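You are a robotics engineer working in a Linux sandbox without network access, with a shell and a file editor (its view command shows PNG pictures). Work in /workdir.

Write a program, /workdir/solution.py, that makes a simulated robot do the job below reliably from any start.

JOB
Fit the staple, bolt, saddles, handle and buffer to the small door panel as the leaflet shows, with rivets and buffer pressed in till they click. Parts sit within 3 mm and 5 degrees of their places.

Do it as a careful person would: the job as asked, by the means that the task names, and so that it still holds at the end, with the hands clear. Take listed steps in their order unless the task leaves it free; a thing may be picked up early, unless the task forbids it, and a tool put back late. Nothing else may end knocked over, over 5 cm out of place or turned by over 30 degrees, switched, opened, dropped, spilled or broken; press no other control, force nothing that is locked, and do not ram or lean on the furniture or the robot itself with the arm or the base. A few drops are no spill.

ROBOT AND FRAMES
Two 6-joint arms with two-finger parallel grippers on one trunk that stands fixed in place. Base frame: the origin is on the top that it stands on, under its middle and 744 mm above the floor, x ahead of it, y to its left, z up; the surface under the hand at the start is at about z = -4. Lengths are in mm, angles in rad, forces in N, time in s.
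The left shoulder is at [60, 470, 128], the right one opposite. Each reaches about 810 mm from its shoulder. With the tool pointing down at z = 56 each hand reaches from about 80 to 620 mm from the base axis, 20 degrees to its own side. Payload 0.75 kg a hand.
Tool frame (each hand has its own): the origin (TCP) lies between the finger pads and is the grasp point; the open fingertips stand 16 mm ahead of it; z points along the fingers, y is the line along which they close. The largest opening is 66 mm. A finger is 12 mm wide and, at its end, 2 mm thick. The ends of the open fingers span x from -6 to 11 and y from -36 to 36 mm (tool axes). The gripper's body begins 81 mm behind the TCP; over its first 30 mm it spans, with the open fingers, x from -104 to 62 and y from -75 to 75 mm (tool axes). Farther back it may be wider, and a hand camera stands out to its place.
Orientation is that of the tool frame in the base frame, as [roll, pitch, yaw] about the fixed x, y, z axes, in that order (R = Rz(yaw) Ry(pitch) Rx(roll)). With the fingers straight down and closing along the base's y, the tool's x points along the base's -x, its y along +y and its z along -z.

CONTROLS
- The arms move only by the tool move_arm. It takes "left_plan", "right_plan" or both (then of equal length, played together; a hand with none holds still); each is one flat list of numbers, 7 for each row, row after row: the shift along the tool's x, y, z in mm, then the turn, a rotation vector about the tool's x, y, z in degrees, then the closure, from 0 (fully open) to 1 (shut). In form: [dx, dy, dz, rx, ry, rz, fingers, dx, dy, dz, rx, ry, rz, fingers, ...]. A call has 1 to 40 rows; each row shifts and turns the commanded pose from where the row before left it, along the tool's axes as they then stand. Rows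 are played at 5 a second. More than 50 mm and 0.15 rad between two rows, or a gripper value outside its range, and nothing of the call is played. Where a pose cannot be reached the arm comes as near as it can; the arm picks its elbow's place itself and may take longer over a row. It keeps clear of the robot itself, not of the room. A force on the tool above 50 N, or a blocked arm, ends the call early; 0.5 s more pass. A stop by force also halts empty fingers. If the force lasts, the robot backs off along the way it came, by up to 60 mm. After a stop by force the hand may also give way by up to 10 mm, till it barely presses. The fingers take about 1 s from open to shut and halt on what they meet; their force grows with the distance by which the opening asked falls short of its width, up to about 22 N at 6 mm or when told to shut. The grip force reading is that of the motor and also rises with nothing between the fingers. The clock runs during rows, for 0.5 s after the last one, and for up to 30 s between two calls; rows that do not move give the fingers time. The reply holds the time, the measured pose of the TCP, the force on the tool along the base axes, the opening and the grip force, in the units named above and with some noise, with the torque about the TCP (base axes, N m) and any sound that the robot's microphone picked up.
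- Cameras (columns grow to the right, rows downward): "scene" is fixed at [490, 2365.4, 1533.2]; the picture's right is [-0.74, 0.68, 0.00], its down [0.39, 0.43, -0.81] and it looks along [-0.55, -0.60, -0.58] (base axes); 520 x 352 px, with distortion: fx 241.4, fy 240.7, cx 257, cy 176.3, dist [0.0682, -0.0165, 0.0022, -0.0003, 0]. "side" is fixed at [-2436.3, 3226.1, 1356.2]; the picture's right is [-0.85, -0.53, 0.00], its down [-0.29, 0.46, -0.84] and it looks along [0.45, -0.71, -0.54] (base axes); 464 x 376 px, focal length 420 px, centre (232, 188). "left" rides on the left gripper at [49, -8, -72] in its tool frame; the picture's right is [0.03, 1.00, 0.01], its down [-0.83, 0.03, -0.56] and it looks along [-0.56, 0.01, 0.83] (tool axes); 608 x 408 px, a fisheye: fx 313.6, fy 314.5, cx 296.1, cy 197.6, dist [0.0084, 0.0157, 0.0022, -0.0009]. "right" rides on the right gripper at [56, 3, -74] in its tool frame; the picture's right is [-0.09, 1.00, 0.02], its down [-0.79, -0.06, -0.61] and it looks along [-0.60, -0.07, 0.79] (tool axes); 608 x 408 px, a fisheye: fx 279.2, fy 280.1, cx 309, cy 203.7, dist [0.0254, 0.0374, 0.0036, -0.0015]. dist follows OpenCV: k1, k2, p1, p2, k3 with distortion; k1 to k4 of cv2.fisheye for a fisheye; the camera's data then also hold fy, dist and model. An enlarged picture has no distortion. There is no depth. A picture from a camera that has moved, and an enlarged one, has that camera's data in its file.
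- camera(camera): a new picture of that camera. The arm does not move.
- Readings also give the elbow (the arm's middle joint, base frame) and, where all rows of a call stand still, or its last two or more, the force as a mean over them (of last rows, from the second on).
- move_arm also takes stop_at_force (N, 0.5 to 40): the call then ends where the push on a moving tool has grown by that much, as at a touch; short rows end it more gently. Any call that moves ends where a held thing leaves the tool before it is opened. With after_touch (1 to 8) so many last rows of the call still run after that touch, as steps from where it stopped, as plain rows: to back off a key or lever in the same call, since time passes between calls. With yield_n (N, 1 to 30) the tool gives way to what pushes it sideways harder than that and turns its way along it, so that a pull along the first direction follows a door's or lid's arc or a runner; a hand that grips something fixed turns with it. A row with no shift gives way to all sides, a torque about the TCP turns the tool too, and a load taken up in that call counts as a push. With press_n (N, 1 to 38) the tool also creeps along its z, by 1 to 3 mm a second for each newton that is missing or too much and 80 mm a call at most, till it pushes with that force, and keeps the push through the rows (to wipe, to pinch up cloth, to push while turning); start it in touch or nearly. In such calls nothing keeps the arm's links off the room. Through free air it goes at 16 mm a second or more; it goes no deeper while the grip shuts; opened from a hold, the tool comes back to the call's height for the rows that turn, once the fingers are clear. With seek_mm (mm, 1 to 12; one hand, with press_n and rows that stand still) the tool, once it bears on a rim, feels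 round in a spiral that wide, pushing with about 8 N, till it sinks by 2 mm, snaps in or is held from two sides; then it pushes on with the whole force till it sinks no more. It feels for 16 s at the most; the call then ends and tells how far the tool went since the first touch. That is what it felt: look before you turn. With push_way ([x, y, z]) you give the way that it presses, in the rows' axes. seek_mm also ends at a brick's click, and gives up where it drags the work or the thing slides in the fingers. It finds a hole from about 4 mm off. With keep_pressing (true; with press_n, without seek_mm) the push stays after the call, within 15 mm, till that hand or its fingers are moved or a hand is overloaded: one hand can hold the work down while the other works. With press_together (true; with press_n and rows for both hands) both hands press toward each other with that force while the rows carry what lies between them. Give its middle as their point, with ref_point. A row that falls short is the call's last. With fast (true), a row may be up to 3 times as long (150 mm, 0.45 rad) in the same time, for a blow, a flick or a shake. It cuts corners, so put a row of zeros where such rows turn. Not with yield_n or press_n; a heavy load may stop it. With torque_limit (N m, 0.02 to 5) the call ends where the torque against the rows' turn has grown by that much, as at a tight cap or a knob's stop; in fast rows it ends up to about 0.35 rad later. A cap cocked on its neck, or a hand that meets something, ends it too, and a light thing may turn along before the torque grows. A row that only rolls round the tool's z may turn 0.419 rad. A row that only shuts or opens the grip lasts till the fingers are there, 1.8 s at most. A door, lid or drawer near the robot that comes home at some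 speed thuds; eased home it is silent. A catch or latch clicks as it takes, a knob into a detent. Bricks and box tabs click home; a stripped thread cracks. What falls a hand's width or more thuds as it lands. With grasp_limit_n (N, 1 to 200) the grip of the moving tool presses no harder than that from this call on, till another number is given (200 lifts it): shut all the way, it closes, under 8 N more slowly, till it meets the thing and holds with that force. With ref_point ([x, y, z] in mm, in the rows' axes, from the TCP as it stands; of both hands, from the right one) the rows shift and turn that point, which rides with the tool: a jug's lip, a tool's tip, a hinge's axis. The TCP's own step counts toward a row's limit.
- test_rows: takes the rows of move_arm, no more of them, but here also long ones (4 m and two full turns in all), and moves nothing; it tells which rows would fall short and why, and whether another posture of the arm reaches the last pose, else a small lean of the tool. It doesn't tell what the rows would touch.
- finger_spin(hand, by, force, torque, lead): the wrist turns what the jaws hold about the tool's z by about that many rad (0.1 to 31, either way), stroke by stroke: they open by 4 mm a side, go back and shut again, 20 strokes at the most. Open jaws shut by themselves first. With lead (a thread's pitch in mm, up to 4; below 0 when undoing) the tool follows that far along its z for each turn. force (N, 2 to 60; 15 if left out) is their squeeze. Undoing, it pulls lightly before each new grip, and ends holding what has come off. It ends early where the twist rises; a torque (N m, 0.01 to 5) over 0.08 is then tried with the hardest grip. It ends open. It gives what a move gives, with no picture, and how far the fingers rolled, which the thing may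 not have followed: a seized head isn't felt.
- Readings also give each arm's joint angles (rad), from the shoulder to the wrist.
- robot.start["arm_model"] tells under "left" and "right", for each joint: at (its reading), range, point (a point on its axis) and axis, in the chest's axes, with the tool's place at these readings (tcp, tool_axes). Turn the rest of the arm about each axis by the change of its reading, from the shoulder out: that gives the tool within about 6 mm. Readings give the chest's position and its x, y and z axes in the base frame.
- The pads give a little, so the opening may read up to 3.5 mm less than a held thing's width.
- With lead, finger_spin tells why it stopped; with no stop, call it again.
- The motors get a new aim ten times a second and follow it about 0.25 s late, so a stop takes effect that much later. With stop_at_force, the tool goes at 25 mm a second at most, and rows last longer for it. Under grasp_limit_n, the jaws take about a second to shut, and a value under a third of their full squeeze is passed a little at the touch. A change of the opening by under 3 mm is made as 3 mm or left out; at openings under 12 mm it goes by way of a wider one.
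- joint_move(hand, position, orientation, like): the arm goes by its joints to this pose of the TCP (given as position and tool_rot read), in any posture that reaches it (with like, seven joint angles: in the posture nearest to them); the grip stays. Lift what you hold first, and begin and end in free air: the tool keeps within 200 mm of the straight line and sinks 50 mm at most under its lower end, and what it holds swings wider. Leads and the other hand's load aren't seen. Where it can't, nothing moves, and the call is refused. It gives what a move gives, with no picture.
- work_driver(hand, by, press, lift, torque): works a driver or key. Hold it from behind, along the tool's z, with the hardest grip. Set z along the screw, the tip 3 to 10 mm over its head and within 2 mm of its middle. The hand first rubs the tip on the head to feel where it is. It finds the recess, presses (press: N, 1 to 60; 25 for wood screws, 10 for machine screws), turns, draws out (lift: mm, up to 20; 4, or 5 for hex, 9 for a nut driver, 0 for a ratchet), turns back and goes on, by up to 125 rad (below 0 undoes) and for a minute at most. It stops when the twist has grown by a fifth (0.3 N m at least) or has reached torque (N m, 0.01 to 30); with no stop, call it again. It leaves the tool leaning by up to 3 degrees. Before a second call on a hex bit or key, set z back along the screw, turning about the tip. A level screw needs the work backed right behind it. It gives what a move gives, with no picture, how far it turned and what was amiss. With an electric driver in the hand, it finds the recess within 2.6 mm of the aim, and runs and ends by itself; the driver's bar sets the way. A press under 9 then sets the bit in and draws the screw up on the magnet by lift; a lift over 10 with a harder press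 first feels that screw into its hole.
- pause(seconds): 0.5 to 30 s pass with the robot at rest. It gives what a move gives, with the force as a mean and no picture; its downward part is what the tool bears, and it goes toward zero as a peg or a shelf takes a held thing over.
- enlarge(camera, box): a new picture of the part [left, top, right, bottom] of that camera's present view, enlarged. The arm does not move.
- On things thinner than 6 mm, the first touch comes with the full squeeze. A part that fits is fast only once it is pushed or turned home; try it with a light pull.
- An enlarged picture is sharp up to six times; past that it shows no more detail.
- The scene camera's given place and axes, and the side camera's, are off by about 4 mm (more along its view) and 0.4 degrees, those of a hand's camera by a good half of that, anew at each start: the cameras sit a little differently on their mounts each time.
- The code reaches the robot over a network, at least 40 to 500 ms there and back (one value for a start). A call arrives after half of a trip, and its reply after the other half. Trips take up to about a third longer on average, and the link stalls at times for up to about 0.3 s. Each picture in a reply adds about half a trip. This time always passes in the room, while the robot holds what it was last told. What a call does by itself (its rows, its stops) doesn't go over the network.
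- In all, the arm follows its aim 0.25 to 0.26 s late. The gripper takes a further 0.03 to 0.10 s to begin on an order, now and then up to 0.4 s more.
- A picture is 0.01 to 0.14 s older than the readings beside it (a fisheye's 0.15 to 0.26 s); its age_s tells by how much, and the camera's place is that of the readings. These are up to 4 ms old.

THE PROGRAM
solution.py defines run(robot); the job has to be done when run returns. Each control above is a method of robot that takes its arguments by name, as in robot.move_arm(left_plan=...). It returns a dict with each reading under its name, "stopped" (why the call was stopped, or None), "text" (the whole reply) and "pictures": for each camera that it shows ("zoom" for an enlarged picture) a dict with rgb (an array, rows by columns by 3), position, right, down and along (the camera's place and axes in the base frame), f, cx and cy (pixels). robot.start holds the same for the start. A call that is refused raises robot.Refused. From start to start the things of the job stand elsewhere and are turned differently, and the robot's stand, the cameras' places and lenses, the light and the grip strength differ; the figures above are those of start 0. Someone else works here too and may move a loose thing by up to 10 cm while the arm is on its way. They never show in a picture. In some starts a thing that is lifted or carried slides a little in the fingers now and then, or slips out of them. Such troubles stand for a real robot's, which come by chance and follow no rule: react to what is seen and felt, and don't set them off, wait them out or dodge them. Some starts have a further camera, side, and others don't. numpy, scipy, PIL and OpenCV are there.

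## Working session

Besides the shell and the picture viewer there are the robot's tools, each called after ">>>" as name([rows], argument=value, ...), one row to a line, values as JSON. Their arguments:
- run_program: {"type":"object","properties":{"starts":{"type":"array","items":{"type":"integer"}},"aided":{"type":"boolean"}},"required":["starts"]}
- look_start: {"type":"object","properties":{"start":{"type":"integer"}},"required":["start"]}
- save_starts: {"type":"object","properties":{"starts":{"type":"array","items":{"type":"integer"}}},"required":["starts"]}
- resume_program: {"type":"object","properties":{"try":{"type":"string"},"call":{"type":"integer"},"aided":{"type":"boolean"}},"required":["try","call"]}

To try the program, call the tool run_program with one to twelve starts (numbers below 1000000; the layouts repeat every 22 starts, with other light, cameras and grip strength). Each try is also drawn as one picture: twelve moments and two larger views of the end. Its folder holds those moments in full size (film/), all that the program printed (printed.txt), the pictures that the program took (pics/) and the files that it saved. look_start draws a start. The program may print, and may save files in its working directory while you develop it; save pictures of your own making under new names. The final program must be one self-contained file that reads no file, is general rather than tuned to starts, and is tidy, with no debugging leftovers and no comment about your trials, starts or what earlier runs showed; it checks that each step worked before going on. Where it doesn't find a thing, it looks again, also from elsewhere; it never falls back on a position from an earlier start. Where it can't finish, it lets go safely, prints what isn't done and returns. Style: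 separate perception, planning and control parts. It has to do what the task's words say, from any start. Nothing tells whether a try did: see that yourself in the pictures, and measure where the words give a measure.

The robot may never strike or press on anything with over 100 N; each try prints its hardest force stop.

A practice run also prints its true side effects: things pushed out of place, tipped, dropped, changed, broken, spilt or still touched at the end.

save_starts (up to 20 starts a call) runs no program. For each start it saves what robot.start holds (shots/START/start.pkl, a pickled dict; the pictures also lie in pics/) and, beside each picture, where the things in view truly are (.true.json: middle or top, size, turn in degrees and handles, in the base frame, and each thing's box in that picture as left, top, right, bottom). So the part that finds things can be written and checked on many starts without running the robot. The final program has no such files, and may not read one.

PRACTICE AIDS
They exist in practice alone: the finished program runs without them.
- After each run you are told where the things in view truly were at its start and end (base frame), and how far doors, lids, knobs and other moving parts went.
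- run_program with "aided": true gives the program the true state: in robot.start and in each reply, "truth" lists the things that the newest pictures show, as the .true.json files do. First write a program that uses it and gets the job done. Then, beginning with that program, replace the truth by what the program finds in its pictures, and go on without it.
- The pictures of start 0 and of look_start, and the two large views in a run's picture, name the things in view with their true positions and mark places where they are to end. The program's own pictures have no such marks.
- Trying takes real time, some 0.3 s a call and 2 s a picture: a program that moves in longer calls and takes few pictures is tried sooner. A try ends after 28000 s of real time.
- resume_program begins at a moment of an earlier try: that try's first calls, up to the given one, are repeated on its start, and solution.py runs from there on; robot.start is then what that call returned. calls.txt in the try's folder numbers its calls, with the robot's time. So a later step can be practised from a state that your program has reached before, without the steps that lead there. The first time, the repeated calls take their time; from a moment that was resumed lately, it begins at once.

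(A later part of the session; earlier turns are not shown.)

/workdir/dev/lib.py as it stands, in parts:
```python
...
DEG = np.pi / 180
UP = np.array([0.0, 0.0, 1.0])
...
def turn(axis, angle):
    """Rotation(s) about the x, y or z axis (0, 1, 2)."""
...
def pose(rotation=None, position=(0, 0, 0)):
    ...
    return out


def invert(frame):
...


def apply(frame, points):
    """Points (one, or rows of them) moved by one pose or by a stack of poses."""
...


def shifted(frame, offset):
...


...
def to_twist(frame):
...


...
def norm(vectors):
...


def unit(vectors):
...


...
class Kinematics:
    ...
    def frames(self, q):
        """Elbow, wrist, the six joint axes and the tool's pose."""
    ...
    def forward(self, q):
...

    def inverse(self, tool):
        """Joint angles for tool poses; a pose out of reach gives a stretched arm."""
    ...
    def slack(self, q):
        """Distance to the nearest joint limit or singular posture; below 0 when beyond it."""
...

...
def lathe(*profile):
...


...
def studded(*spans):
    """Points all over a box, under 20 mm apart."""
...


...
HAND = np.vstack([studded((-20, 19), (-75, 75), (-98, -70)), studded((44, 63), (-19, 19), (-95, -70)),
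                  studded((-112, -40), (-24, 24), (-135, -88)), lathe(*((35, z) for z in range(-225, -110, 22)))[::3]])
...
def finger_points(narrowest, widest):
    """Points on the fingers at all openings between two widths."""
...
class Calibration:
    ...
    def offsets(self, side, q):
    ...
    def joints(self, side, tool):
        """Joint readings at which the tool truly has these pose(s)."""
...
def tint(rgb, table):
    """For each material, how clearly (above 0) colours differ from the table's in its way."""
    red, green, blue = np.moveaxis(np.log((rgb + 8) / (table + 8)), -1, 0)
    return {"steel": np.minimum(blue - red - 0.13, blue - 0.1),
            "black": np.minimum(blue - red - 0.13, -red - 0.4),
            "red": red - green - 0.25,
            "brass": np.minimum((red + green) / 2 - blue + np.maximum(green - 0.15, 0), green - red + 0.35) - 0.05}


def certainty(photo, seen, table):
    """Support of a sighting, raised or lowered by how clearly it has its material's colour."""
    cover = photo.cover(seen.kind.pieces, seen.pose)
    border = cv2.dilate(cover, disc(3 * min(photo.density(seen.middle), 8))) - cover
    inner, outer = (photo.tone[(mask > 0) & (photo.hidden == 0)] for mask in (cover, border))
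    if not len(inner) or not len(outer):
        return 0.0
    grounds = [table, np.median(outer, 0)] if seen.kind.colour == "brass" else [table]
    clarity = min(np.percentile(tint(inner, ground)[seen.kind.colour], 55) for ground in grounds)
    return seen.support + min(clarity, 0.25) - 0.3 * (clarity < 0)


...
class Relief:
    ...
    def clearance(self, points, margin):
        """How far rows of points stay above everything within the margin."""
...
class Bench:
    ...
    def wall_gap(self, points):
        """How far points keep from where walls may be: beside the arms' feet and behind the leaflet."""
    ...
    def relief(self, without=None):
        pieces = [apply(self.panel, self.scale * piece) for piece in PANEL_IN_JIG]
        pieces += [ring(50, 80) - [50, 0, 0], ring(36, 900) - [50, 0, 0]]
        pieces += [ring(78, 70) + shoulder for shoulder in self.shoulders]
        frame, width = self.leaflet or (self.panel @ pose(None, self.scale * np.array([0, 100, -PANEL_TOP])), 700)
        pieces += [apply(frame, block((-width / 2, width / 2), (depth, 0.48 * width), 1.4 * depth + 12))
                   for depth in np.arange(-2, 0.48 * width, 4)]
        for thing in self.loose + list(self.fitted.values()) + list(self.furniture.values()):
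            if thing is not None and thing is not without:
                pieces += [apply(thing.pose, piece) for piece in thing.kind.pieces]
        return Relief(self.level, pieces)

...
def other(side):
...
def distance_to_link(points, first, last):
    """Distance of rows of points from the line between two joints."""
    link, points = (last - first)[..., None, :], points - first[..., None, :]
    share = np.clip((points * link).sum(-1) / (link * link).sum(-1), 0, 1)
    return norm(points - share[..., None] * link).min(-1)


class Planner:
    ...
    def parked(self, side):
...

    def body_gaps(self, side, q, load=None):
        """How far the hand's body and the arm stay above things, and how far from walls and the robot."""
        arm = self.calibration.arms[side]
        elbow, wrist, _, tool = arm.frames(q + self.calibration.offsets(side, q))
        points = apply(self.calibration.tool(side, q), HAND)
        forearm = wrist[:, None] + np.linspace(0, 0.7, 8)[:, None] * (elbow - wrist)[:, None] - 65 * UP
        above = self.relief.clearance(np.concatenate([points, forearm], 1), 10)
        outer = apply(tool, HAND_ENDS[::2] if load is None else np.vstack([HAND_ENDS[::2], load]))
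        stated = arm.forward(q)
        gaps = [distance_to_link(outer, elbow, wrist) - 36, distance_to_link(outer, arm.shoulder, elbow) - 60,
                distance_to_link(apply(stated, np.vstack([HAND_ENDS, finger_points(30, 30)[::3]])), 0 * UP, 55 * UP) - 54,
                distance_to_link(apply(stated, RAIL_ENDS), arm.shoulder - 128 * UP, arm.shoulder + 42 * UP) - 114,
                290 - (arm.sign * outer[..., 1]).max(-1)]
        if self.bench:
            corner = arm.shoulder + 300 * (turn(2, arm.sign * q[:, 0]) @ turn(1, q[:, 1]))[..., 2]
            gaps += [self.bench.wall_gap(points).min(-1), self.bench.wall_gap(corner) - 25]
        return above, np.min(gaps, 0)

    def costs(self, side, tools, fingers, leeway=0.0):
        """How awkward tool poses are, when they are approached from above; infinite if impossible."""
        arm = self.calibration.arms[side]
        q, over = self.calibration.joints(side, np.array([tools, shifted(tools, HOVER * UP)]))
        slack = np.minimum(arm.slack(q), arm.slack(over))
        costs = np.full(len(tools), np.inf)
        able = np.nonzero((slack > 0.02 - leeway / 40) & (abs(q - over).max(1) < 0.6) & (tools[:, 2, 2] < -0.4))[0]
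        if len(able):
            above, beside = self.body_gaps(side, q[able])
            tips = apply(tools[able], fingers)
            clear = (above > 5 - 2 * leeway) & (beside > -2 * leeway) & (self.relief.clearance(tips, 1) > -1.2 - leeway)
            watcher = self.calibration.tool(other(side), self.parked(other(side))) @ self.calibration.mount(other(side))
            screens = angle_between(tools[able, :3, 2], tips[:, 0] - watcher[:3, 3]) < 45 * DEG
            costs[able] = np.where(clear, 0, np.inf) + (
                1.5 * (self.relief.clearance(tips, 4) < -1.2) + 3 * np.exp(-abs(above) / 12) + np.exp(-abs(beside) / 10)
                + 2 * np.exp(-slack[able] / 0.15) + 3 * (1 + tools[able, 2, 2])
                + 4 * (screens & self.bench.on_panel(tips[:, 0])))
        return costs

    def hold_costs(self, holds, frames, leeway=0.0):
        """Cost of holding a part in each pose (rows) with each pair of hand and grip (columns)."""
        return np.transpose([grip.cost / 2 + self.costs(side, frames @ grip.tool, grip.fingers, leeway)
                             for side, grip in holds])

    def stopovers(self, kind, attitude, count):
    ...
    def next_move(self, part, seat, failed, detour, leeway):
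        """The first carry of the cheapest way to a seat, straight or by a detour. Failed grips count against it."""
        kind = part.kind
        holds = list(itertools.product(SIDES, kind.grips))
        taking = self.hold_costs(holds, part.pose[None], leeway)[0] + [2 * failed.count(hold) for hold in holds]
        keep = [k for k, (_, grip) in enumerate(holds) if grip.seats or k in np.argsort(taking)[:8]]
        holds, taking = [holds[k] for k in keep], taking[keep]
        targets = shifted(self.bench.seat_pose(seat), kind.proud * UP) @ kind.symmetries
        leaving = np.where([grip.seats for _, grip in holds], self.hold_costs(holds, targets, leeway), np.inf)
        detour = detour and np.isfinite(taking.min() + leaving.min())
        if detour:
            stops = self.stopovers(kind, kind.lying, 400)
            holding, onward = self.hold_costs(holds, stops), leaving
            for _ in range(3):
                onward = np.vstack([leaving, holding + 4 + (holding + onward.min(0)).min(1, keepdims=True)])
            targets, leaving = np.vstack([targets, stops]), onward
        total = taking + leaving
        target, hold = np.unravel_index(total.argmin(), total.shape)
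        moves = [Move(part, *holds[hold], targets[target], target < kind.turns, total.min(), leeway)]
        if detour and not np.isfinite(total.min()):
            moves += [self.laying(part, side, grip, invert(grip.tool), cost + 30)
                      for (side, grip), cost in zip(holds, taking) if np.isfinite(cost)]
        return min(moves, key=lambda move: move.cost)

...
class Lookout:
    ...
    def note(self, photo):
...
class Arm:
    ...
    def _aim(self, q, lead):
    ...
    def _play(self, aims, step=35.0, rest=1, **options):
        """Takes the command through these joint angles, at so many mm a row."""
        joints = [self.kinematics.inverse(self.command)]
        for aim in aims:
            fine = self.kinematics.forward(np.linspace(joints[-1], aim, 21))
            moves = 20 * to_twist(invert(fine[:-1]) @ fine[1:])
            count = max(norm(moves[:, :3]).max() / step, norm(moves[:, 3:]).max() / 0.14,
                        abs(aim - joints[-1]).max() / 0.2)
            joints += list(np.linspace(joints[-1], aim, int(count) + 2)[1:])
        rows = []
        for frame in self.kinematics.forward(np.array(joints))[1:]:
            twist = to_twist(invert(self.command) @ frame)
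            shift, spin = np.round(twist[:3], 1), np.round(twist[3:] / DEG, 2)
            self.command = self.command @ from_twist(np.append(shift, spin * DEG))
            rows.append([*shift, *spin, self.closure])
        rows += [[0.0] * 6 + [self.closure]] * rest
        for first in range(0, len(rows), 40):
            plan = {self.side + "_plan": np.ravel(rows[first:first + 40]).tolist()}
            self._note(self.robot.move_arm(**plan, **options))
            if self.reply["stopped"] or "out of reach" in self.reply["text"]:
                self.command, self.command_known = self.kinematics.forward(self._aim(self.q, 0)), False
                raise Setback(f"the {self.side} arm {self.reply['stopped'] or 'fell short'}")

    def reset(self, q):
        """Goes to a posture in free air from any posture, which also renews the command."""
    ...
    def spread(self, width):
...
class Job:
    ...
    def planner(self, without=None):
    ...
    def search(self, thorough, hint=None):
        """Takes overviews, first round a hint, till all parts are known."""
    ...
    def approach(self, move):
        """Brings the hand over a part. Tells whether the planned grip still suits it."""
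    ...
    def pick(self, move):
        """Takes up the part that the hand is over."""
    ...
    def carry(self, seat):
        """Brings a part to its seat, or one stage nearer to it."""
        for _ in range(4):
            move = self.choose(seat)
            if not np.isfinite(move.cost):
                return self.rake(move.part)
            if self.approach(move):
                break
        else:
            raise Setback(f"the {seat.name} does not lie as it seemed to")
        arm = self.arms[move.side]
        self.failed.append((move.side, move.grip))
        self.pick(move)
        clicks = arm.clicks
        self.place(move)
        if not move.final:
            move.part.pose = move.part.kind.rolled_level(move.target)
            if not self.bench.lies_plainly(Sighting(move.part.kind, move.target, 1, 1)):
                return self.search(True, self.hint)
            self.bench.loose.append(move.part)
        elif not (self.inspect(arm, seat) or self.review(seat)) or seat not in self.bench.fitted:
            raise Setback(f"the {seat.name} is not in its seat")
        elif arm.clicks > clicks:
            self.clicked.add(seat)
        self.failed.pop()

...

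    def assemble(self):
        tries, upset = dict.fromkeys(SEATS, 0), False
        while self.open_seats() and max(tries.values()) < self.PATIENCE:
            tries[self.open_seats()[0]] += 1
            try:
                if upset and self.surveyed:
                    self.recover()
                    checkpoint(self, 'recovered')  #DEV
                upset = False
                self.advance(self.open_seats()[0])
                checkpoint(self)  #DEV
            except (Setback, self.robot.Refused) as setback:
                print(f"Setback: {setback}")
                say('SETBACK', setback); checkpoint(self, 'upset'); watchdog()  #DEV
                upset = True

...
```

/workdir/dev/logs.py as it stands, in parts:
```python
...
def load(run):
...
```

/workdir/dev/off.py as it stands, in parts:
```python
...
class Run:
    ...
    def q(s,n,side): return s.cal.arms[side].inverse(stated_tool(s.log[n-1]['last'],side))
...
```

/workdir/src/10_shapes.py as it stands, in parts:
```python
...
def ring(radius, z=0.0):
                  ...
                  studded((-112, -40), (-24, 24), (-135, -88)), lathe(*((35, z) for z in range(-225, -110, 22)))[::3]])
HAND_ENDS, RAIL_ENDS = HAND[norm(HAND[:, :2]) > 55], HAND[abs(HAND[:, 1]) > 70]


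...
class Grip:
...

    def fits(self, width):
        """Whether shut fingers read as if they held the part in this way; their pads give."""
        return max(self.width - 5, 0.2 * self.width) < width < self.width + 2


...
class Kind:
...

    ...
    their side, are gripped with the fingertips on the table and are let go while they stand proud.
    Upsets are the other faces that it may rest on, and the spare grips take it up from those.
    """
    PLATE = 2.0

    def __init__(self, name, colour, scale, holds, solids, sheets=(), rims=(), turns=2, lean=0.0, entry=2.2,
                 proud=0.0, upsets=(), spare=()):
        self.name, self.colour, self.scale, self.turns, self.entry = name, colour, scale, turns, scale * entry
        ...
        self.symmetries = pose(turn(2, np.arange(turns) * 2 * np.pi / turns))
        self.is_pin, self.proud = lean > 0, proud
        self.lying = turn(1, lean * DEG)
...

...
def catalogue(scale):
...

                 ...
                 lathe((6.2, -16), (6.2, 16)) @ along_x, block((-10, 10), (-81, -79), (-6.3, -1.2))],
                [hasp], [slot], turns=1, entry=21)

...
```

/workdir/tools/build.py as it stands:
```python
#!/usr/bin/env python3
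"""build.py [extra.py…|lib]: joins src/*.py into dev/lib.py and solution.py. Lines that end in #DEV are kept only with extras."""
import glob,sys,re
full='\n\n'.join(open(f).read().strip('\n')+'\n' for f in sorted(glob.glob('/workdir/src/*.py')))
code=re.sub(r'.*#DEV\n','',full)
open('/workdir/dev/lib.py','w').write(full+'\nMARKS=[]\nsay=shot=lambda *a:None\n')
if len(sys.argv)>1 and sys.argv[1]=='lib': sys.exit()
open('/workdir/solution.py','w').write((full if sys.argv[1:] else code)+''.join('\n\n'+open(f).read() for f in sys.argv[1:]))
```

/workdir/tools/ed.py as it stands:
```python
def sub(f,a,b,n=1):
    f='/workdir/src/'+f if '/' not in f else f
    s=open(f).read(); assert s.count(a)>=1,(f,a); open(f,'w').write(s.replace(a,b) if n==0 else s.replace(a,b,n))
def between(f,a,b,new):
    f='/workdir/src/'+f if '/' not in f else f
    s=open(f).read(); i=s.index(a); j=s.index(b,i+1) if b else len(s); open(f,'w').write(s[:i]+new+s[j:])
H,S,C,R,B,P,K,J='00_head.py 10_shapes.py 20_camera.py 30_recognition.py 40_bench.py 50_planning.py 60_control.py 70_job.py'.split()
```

View /tmp/m.jpg

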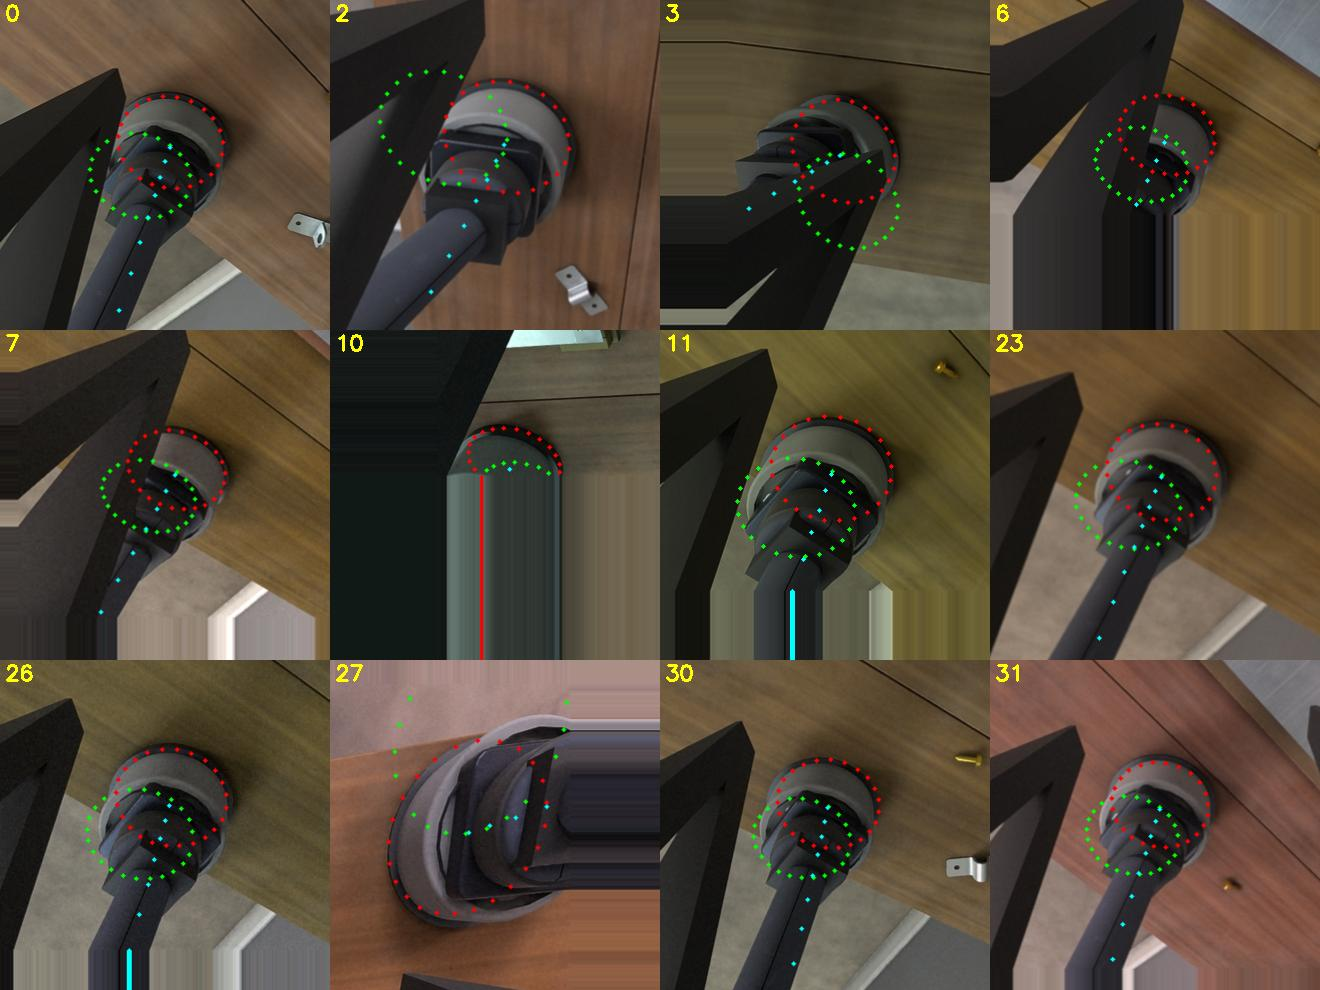

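```bash
cd /workdir && cat > dev/probe_body.py <<'E'
import pickle
def run(robot):
    job=Job(robot); out=[]; rng=np.random.default_rng(int(robot.start['left_position'][0]*10)%1000)
    for side,arm in job.arms.items(): arm.reset(job.planner().parked(side))
    arm=job.arms['right']; kin=arm.kinematics; arm.spread(23)
    for place,home in (('mast',[90,-170,150]),('shoulder',[290,-380,150])):
        H=pose(turn(2,-np.pi/2*0)@turn(1,np.pi),home); arm.reset(kin.inverse(H)); count=0
        while count<330:
            if place=='mast': a=rng.uniform(-140,20)*DEG; p=rng.uniform(60,150)*np.array([np.cos(a),np.sin(a),0])+UP*rng.choice([15,15,55,55,rng.uniform(60,250)])
            else: a=rng.uniform(-30,100)*DEG; p=kin.shoulder*[1,1,0]+rng.uniform(110,220)*np.array([np.cos(a),np.sin(a),0])+UP*rng.choice([15,55,85])
            T=pose(Rotation.from_rotvec(np.append(rng.normal(0,.33,2),0)).as_matrix()@turn(2,rng.uniform(0,7))@turn(1,np.pi),p); q=kin.inverse(T)
            if kin.slack(q)<0: continue
            count+=1
            away=unit((p-(0 if place=='mast' else kin.shoulder))*[1,1,0]); qa=kin.inverse(shifted(T,70*away+20*UP))
            if kin.slack(qa)<0 or abs(qa-q).max()>1: continue
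            q0=kin.inverse(arm.command); F=kin.forward(np.vstack([np.linspace(q0,qa,8),np.linspace(qa,q,8)[1:]]))
            tw=to_twist(invert(F[:-1])@F[1:]); rows=np.column_stack([tw[:,:3],tw[:,3:]/DEG,np.full(len(tw),arm.closure)])
            try: r=robot.test_rows(right_plan=np.round(rows,2).ravel().tolist()); out.append((place,F,r['text']))
            except robot.Refused as e: out.append((place,F,'REFUSED '+str(e)))
    pickle.dump(out,open('probe.pkl','wb'))
def say(*a): pass
E
python3 tools/build.py dev/probe_body.py
```

```text
(no output)
```

>>> run_program(starts=[1,4], aided=true)

```text
start 1: the program ran to its end; ended at 290 s after 655 calls; force stops 0; side effects: none; picture: runs/026_start1/film.png
truly, at the start (base frame, mm): wide-footed staple middle [396.0, -223.0, 7.0], turned -134.0 degrees; heavy hasp bolt middle [365.0, 413.0, 3.0], turned 111.0 degrees; bolt saddle middle [411.0, -444.0, 1.0], turned 8.0 degrees; bolt saddle middle [139.0, -220.0, 1.0], turned -161.0 degrees; pull handle middle [460.0, 192.0, 13.0], turned -10.0 degrees; brass rivet middle [551.0, -364.0, -1.0], turned 98.0 degrees; brass rivet middle [152.0, -348.0, -1.0], turned -116.0 degrees; brass rivet middle [474.0, 58.0, -1.0], turned 105.0 degrees; brass rivet middle [485.0, -30.0, -1.0], turned -21.0 degrees; brass rivet middle [481.0, -198.0, -1.0], turned -27.0 degrees; brass rivet middle [422.0, -290.0, -1.0], turned 102.0 degrees; brass rivet middle [191.0, -145.0, -1.0], turned 63.0 degrees; brass rivet middle [503.0, -360.0, -1.0], turned -32.0 degrees; rubber buffer middle [238.0, -203.0, 4.0], turned 166.0 degrees
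truly, at the end (base frame, mm): wide-footed staple middle [396.0, -223.0, 7.0], turned -134.0 degrees; heavy hasp bolt middle [365.0, 413.0, 3.0], turned 111.0 degrees; bolt saddle middle [411.0, -444.0, 1.0], turned 8.0 degrees; bolt saddle middle [139.0, -220.0, 1.0], turned -161.0 degrees; pull handle middle [460.0, 192.0, 13.0], turned -10.0 degrees; brass rivet middle [551.0, -364.0, -1.0], turned 98.0 degrees; brass rivet middle [152.0, -348.0, -1.0], turned -116.0 degrees; brass rivet middle [474.0, 58.0, -1.0], turned 105.0 degrees; brass rivet middle [485.0, -30.0, -1.0], turned -21.0 degrees; brass rivet middle [481.0, -198.0, -1.0], turned -27.0 degrees; brass rivet middle [422.0, -290.0, -1.0], turned 102.0 degrees; brass rivet middle [191.0, -145.0, -1.0], turned 63.0 degrees; brass rivet middle [503.0, -360.0, -1.0], turned -32.0 degrees; rubber buffer middle [238.0, -203.0, 4.0], turned 166.0 degrees; small door panel middle [315.0, 15.0, 14.0], turned -83.0 degrees

start 4: the program ran to its end; ended at 135 s after 652 calls; force stops 0; side effects: none; picture: runs/026_start4/film.png
truly, at the start (base frame, mm): wide-footed staple middle [274.0, -403.0, 3.0], turned -160.0 degrees; heavy hasp bolt middle [73.0, 206.0, -4.0], turned -67.0 degrees; bolt saddle middle [403.0, -237.0, -3.0], turned -52.0 degrees; pull handle middle [291.0, 266.0, 8.0], turned -11.0 degrees; brass rivet middle [203.0, -170.0, -6.0], turned -86.0 degrees; brass rivet middle [238.0, -315.0, -6.0], turned 94.0 degrees; brass rivet middle [217.0, -98.0, -5.0], turned -43.0 degrees; brass rivet middle [501.0, -314.0, -6.0], turned -65.0 degrees; brass rivet middle [424.0, -156.0, -5.0], turned -144.0 degrees; brass rivet middle [386.0, -193.0, -5.0],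 turned 110.0 degrees; brass rivet middle [485.0, 137.0, -5.0], turned -73.0 degrees; brass rivet middle [167.0, -122.0, -5.0], turned 177.0 degrees; rubber buffer middle [504.0, -203.0, -1.0], turned -10.0 degrees; hinge carton middle [206.0, 775.0, -1.0], turned -6.0 degrees
truly, at the end (base frame, mm): wide-footed staple middle [274.0, -403.0, 3.0], turned -160.0 degrees; bolt saddle middle [403.0, -237.0, -3.0], turned -52.0 degrees; pull handle middle [291.0, 266.0, 8.0], turned -11.0 degrees; brass rivet middle [203.0, -170.0, -6.0], turned -86.0 degrees; brass rivet middle [238.0, -315.0, -6.0], turned 94.0 degrees; brass rivet middle [217.0, -98.0, -5.0], turned -43.0 degrees; brass rivet middle [424.0, -156.0, -5.0], turned -144.0 degrees; brass rivet middle [386.0, -193.0, -5.0], turned 110.0 degrees; brass rivet middle [485.0, 137.0, -5.0], turned -73.0 degrees; brass rivet middle [167.0, -122.0, -5.0], turned 177.0 degrees; small door panel middle [332.0, 25.0, 10.0], turned -86.0 degrees
```

```bash
cd /workdir && cat > /tmp/a.py <<'E'
import pickle,collections,re
D=pickle.load(open('runs/026_start1/probe.pkl','rb'))+pickle.load(open('runs/026_start4/probe.pkl','rb'))
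C=collections.defaultdict(list)
for p,F,t in D: C[p,re.sub(r'[-\d.]+','N',t)[:70]].append(t)
for k,v in sorted(C.items(),key=lambda x:-len(x[1]))[:8]: print(k[0],len(v),repr(v[0][:520]))
E
python3 /tmp/a.py
```

```text
shoulder 485 'every row is in reach'
mast 431 'every row is in reach'
shoulder 66 "right hand would fall short: row 14 (row 14: the arm would meet the robot's body; short by 10.0 mm and 0.0 rad; no clear posture reaches the last pose from here; it does with the tool turned by [-0.262, 0.0, 0.035] rad about the base axes)"
mast 62 "right hand would fall short: row 14 (row 14: the arm would meet the robot's body; short by 5.0 mm and 0.0 rad; no clear posture reaches the last pose from here; it does with the tool turned by [0.192, 0.175, 0.017] rad about the base axes)"
shoulder 60 "right hand would fall short: row 13, 14 (row 13: the arm would meet the robot's body; short by 12.0 mm and 0.0 rad; no clear posture reaches the last pose from here)"
mast 32 "right hand would fall short: row 13, 14 (row 13: the arm would meet the robot's body; short by 10.0 mm and 0.0 rad; no clear posture reaches the last pose from here; it does with the tool turned by [0.0, 0.262, -0.017] rad about the base axes)"
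mast 24 "right hand would fall short: row 12, 13, 14 (row 12: the arm would meet the robot's body; short by 8.0 mm and 0.0 rad; no clear posture reaches the last pose from here)"
shoulder 22 "right hand would fall short: row 12, 13, 14 (row 12: the arm would meet the robot's body; short by 5.0 mm and 0.0 rad; no clear posture reaches the last pose from here)"
```

```bash
cd /workdir && python3 tools/build.py lib && cat > dev/t_body.py <<'E'
import sys; sys.path.insert(0,'/workdir/dev')
from off import *
from lib import distance_to_link as dl, studded, lathe, HAND
from scipy.optimize import least_squares
D=pickle.load(open('runs/026_start1/probe.pkl','rb'))+pickle.load(open('runs/026_start4/probe.pkl','rb'))
kin=Run(25,2).cal.arms['right']
def data(place):
    free=[];edge=[]
    for p,F,t in D:
        if p!=place or 'REFUSED' in t: continue
        m=re.search(r"\(row (\d+): the arm would meet the robot's body; short by ([\d.]+) mm",t)
        if 'every' in t: free.append(F[-1])
        elif m and int(m[1])>7:
            r=int(m[1]); d=F[r-1][:3,3]-F[r][:3,3]; edge.append(shifted(F[r],unit(d)*(float(m[2])-1.2)))
    return np.array(free),np.array(edge)
G=[studded((-20,19),(-75,75),(-98,-70)),studded((44,63),(-19,19),(-95,-70)),studded((-112,-40),(-24,24),(-135,-88)),lathe(*((35,z) for z in range(-225,-110,22)))[::3],finger_points(23,23)]
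if __name__=='__main__':
  for place in ('mast','shoulder'):
    free,edge=data(place); T=np.concatenate([free,edge]); q=kin.inverse(T); P=[apply(T,g) for g in G]; W=turn(2,kin.sign*q[:,0]); U=(W@turn(1,q[:,1]))[...,2]; S=kin.shoulder; one=np.ones((len(T),1))
    def caps(x):
        if place=='mast': return [(one*[0,0,0],one*[x[0],0,x[1]],x[2]),(one*[x[3],0,60],one*[x[4],0,400],x[5])]
        return [(one*(S-128*UP),one*(S+x[0]*UP),x[1]),(S+x[2]*W[...,1],S-x[2]*W[...,1],x[3]),(S+x[4]*U,S+300*U,x[5])]
    def gaps(x): return np.array([[dl(p,a,b)-r-e for a,b,r in caps(x)] for p,e in zip(P,[0,*x[6:]])])
    x0=np.array([0,55,54,0,-60,25,0,0,0,0.] if place=='mast' else [0,100,30,80,0,60,0,0,0,0.])
    def res(x):
        g=gaps(x).min((0,1)); return np.concatenate([np.minimum(g[:len(free)],0),g[len(free):],0.05*(x-x0)])
    x=least_squares(res,x0,diff_step=None,loss='soft_l1',f_scale=3).x; g=gaps(x); m=g.min((0,1))
    print(place,len(free),len(edge),x.round(0),'edge',np.percentile(m[len(free):],[0,5,25,50,75,95,100]),'free',np.percentile(m[:len(free)],[0,2,5]))
    print(np.bincount(g.reshape(-1,len(T)).argmin(0)[len(free):],minlength=g.shape[0]*g.shape[1]).reshape(g.shape[:2]))
E
OMP_NUM_THREADS=1 python3 dev/t_body.py
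```

```text
mast 431 172 [ -1.  66.  37.   7. -90.  18.  -5.  -5.  -8.   8.] edge [-9.95 -5.68 -1.78  0.27  2.62  7.05 20.53] free [-8.06 -2.46  0.36]
[[45 33]
 [12  4]
 [ 7 27]
 [ 0 15]
 [29  0]]
shoulder 485 169 [-100.  113.  -12.   41.    5.   46.   -8.  -18.   -0.    9.] edge [-20.13 -12.37  -3.51   0.87   5.68  12.06  24.06] free [-14.52  -4.53  -0.62]
[[ 42   1   0]
 [  8   0   0]
 [ 13   1   1]
 [  0   0   0]
 [103   0   0]]
```

```bash
cd /workdir && cat > /tmp/a.py <<'E'
import sys; sys.path.insert(0,'/workdir/dev')
from t_body import *
free,edge=data('shoulder'); T=np.concatenate([free,edge]); q=kin.inverse(T); S=kin.shoulder; P=[apply(T,g)-S*[1,1,0] for g in G]; W=turn(2,kin.sign*q[:,0]); U=(W@turn(1,q[:,1]))[...,2]
def box(p,h,top): return norm(np.maximum(np.concatenate([abs(p[...,:2])-h,p[...,2:]-top],-1),0)).min(1)
def cyl(p,r,top): return norm(np.maximum(np.stack([norm(p[...,:2])-r,p[...,2]-top],-1),0)).min(1)
for name,x0,f in (('box',[75,75,50],lambda p,x:[box(p,x[:2],x[2])]),('box+cyl',[75,75,30,50,130],lambda p,x:[box(p,x[:2],x[2]),cyl(p,x[3],x[4])]),
   ('box+arm',[75,75,50,30],lambda p,x:[box(p,x[:2],x[2]),dl(p,128*UP,128*UP+300*U)-x[3]]),
   ('cyl+arm',[85,50,30],lambda p,x:[cyl(p,x[0],x[1]),dl(p,128*UP,128*UP+300*U)-x[2]])):
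    x0=np.array(x0+[0,0,0,0.])
    gaps=lambda x:np.array([np.array(f(p,x))-25-e for p,e in zip(P,[0,*x[-4:]])])
    def res(x):
        g=gaps(x).min((0,1)); return np.concatenate([np.minimum(g[:len(free)],0),g[len(free):],0.05*(x-x0)])
    x=least_squares(res,x0,loss='soft_l1',f_scale=3).x; g=gaps(x); m=g.min((0,1))
    print(name,x.round(0),'edge',np.percentile(m[len(free):],[0,5,25,50,75,95,100]),'free',np.percentile(m[:len(free)],[0,2,5]),np.bincount(g.reshape(-1,len(T)).argmin(0)[len(free):],minlength=g.shape[0]*g.shape[1]))
E
OMP_NUM_THREADS=1 python3 /tmp/a.py
```

```text
box [74. 57. 69. -2. -6.  0.  7.] edge [-13.61  -7.95  -3.86   0.69   6.35  21.07  29.6 ] free [-4.75 -0.98  2.22] [ 31   7  11   0 120]
box+cyl [ 75.  56.  69.  49.  99.  -3. -12.   0.   6.] edge [-13.41  -7.63  -3.27   0.53   5.65  21.02  30.82] free [-8.22 -2.18  2.13] [31 12  6  4  8  5  0  0 97  6]
box+arm [75. 56. 70. 15. -4. -9.  0.  6.] edge [-14.29  -7.68  -3.5    0.39   5.61  21.76  30.01] free [-5.83 -1.29  2.29] [ 33   1   6   1  10   2   0   0 116   0]
cyl+arm [ 88.  67.  15.  -9. -10.   0.   3.] edge [-14.84  -6.72  -2.09   0.48   3.09   5.29   9.93] free [-8.68 -4.16 -0.46] [ 27   3   5   0  11   3   0   0 120   0]
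```

```bash
cd /workdir && cat > /tmp/e.py <<'E'
import sys; sys.path.insert(0,'/workdir/tools')
from ed import *
between(P,'''    def body_gaps(self''','''    def costs(self''','''    def trunk_gap(self, side, q):
        """How far the hand keeps from where the robot would halt it: at its arm's foot and at the mast."""
        arm = self.calibration.arms[side]
        hull = np.vstack([HAND[::2], finger_points(23, 23)[::3]])
        girth = np.select([hull[:, 2] > -60, (abs(hull[:, 0]) < 21) & (hull[:, 2] > -99)], [9, 4], -3)
        points = apply(arm.forward(q), hull)
        beyond = np.stack([norm((points - arm.shoulder)[..., :2]) - 88, points[..., 2] - 67], -1)
        gaps = [norm(np.maximum(beyond, 0)) - 25, distance_to_link(points, 0 * UP, 66 * UP) - 37,
                distance_to_link(points, *MAST) - 18]
        return (np.min(gaps, 0) - girth).min(-1)

    def body_gaps(self, side, q, load=None):
        """How far the hand's body and the arm stay above things, and how far from walls and the robot."""
        arm = self.calibration.arms[side]
        elbow, wrist, _, tool = arm.frames(q + self.calibration.offsets(side, q))
        points = apply(self.calibration.tool(side, q), HAND)
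        forearm = wrist[:, None] + np.linspace(0, 0.7, 8)[:, None] * (elbow - wrist)[:, None] - 65 * UP
        above = self.relief.clearance(np.concatenate([points, forearm], 1), 10)
        outer = HAND[norm(HAND[:, :2]) > 55][::2]
        outer = apply(tool, outer if load is None else np.vstack([outer, load]))
        gaps = [distance_to_link(outer, elbow, wrist) - 36, distance_to_link(outer, arm.shoulder, elbow) - 50,
                distance_to_link(outer, *MAST) - 15, 290 - arm.sign * outer[..., 1]]
        if self.bench:
            corner = arm.shoulder + 300 * (turn(2, arm.sign * q[:, :1]) @ turn(1, q[:, 1:2]))[..., 2]
            gaps += [self.bench.wall_gap(points), self.bench.wall_gap(corner) - 25]
        return above, np.minimum(np.hstack(gaps).min(1), self.trunk_gap(side, q))

''')
sub(P,"return norm(points - share[..., None] * link).min(-1)","return norm(points - share[..., None] * link)")
sub(P,'''    """Distance of rows of points from the line between two joints."""''','''    """Distances of rows of points from the line between two joints."""''')
sub(P,'''            tips = apply(tools[able], fingers)
''','''            beside = np.minimum(beside, self.trunk_gap(side, over[able]))
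            tips = apply(tools[able], fingers)
''')
sub(S,"HAND_ENDS, RAIL_ENDS = HAND[norm(HAND[:, :2]) > 55], HAND[abs(HAND[:, 1]) > 70]\n",'''# Base frame: two points on the axis of the mast that stands between the arms.
MAST = np.array([[7.0, 0, 60], [-190, 0, 750]])
''')
sub(B,'''        pieces += [ring(50, 80) - [50, 0, 0], ring(36, 900) - [50, 0, 0]]
        pieces += [ring(78, 70) + shoulder for shoulder in self.shoulders]
''','''        pieces += [ring(53, 45), ring(30, 70)]
        pieces += [loop + shoulder for shoulder in self.shoulders for loop in (ring(85, -60), ring(45, 20))]
''')
# reach
sub(P,'''    def hold_costs(self, holds, frames, leeway=0.0):
        """Cost of holding a part in each pose (rows) with each pair of hand and grip (columns)."""
        return np.transpose([grip.cost / 2 + self.costs(side, frames @ grip.tool, grip.fingers, leeway)
                             for side, grip in holds])
''','''    def hold_costs(self, kind, holds, frames, leeway=0.0):
        """Cost of holding a part in each pose (rows) with each pair of hand and grip (columns)."""
        strain = {}
        for side, arm in self.calibration.arms.items():
            beyond = norm((frames[:, :3, 3] - arm.shoulder)[:, :2]) - kind.reach
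            strain[side] = np.exp(np.minimum(beyond / 18, 4))
        return np.transpose([grip.cost / 2 + strain[side] + self.costs(side, frames @ grip.tool, grip.fingers, leeway)
                             for side, grip in holds])
''')
sub(P,"self.hold_costs(holds,","self.hold_costs(kind, holds,",0)
sub(P," + [2 * failed.count(hold) for hold in holds]\n",'''
        taking += [sum(2 * grip.likeness(tried) for hand, tried in failed if hand == side and tried in kind.grips)
                   for side, grip in holds]
''')
sub(S,'''    def fits(self''','''    def likeness(self, other):
        return np.exp(-4 * ((self.tool - other.tool)[:3, :3] ** 2).sum())

    def fits(self''')
sub(S,"proud=0.0, upsets=(), spare=()):","proud=0.0, reach=650.0, upsets=(), spare=()):")
sub(S,"self.is_pin, self.proud = lean > 0, proud","self.is_pin, self.proud, self.reach = lean > 0, proud, reach")
sub(S,"turns=1, entry=21)","turns=1, entry=21, reach=605)")
sub(S,"the spare grips take it up from those.\n","the spare grips take it up from those.\n    The reach is how far from the shoulder an arm still lifts it with ease.\n")
sub(J,'''            if self.approach(move):
                break
''','''            self.failed.append((move.side, move.grip))
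            if self.approach(move):
                break
            self.failed.pop()
''')
sub(J,'''        self.failed.append((move.side, move.grip))
        self.pick(move)''','''        self.pick(move)''')
# a stop renews the commands of both arms
sub(K,'''                self.command, self.command_known = self.kinematics.forward(self._aim(self.q, 0)), False
''','''                self.command = self.kinematics.forward(self._aim(self.q, 0))
''')
sub(J,'''                print(f"Setback: {setback}")
''','''                self.note(setback)
''',0)
sub(J,'''    def assemble(self):''','''    def note(self, setback):
        """Reports a setback. A call that was cut short leaves the commands of both arms unknown."""
        print(f"Setback: {setback}")
        for arm in self.arms.values():
            arm.command_known = False

    def assemble(self):''')
# brass
between(R,'''    return {"steel"''','''def certainty''','''    yellow = (red + green) / 2 - blue + np.maximum(green - 0.15, 0) - 0.05
    return {"steel": np.minimum(blue - red - 0.13, blue - 0.1),
            "black": np.minimum(blue - red - 0.13, -red - 0.4),
            "red": red - green - 0.25,
            "brass": np.minimum(yellow, green - red + 0.3 + np.maximum(green - blue - 0.2, 0))}


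''')
sub(R,'''    grounds = [table, np.median(outer, 0)] if seen.kind.colour == "brass" else [table]
''','''    grounds = [table, np.median(outer, 0)] if seen.kind.colour == "brass" else [table]
''')
E
python3 /tmp/e.py; python3 tools/build.py lib; grep -B4 -A8 "did not click" runs/025_start11/notes.txt | grep -vE "checkpoint" | sed 's/  */ /g' | cut -c1-120 | head -50; grep -B16 -A3 "not in its seat" runs/025_start10/notes.txt | grep -vE "checkpoint|drift" | sed 's/  */ /g' | cut -c1-120
```

```text
[507] seated rivet [-0.26 -0.02 1.42 0.54 -0.21 0.01] 1.49 0.78 0.9
[515] settle 4 [ 0.45 -0.01 0.93]
[533] press 85 44.0 [1.11 0.38 0.01] 0
[535] SETBACK the rivet did not click
[538] drift left [0.11 0.81 0.14] 0.79 1.0
[538] drift right [ 0.18 0.36 -0.89] 0.5 1.0
[538] seated rivet [-0.18 -0.01 1.34 -0.28 -0.23 0.02] 1.39 0.82 0.89
[541] drift left [0.05 0.76 0.3 ] 0.74 1.0
[541] drift right [-0.08 0.23 -0.73] 0.61 1.0
[541] seated rivet [-0.09 -0.29 1.42 0.53 -0.49 0. ] 1.52 0.81 0.88
--
[559] press 50 25.6 [-0.24 -0.66 -0.65] 1
[565] settle 1 [ 0.1 0.31 -0.05]
[582] press 80 45.8 [-1.14 -0.02 -0.07] 0
[584] SETBACK the rivet did not click
[587] drift left [0.24 0.73 0.11] 0.81 1.0
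[587] drift right [ 0.16 0.36 -0.94] 0.5 1.0
[587] seated rivet [ 0.18 0.21 1.35 -0.45 -0.25 -0.02] 1.43 0.82 0.89
[591] settle 1 [ 0.39 -0.48 0.5 ]
[608] press 80 45.1 [-0.93 -0.05 -0.42] 0
[610] SETBACK the rivet did not click
[613] drift left [0.31 0.19 0.23] 0.81 1.0
[613] drift right [ 0.2 -0.33 -0.79] 0.46 1.0
[613] seated rivet [ 0.34 0.24 1.41 -0.26 -0.48 0.01] 1.52 0.81 0.89
[617] settle 1 [-0.14 -0.23 0.61]
[628] !! snap None
[628] press 50 26.8 [-0.48 0.38 -0.25] 1
[409] at grip [0.75 0.24 0.67] [-0.11, -0.06, 1.16]
[410] shut 7.3 8.6 [0.61 0.38 0.57]
[414] held [-0.92 -0.27 -0.19 0.51 1.41 1.75] 0.29 7.3
[417] settle 2 [ 0.04 0.27 -0.87]
[418] down [ 0.81 -1.84 1.29] -2 2.2 [0.69, 0.46, 6.25]
[422] seated handle [ 0.98 0.12 0.34 2.02 -2.37 0.2 ] 3.33 0.32 0.57
[425] seated handle [ 1.19 1.34 0.33 4.58 -2.33 1.08] 4.41 0.31 0.56
[428] seated handle [ 1.26 2.49 -0.55 2.71 -1.33 3.22] 6.21 0.37 0.62
[428] SETBACK the handle is not in its seat
[428] move handle 10 left True 0.5 [255.93 113.69 36.6 ] grip 40 to [255.21 111.95 19.85] leeway 0
```

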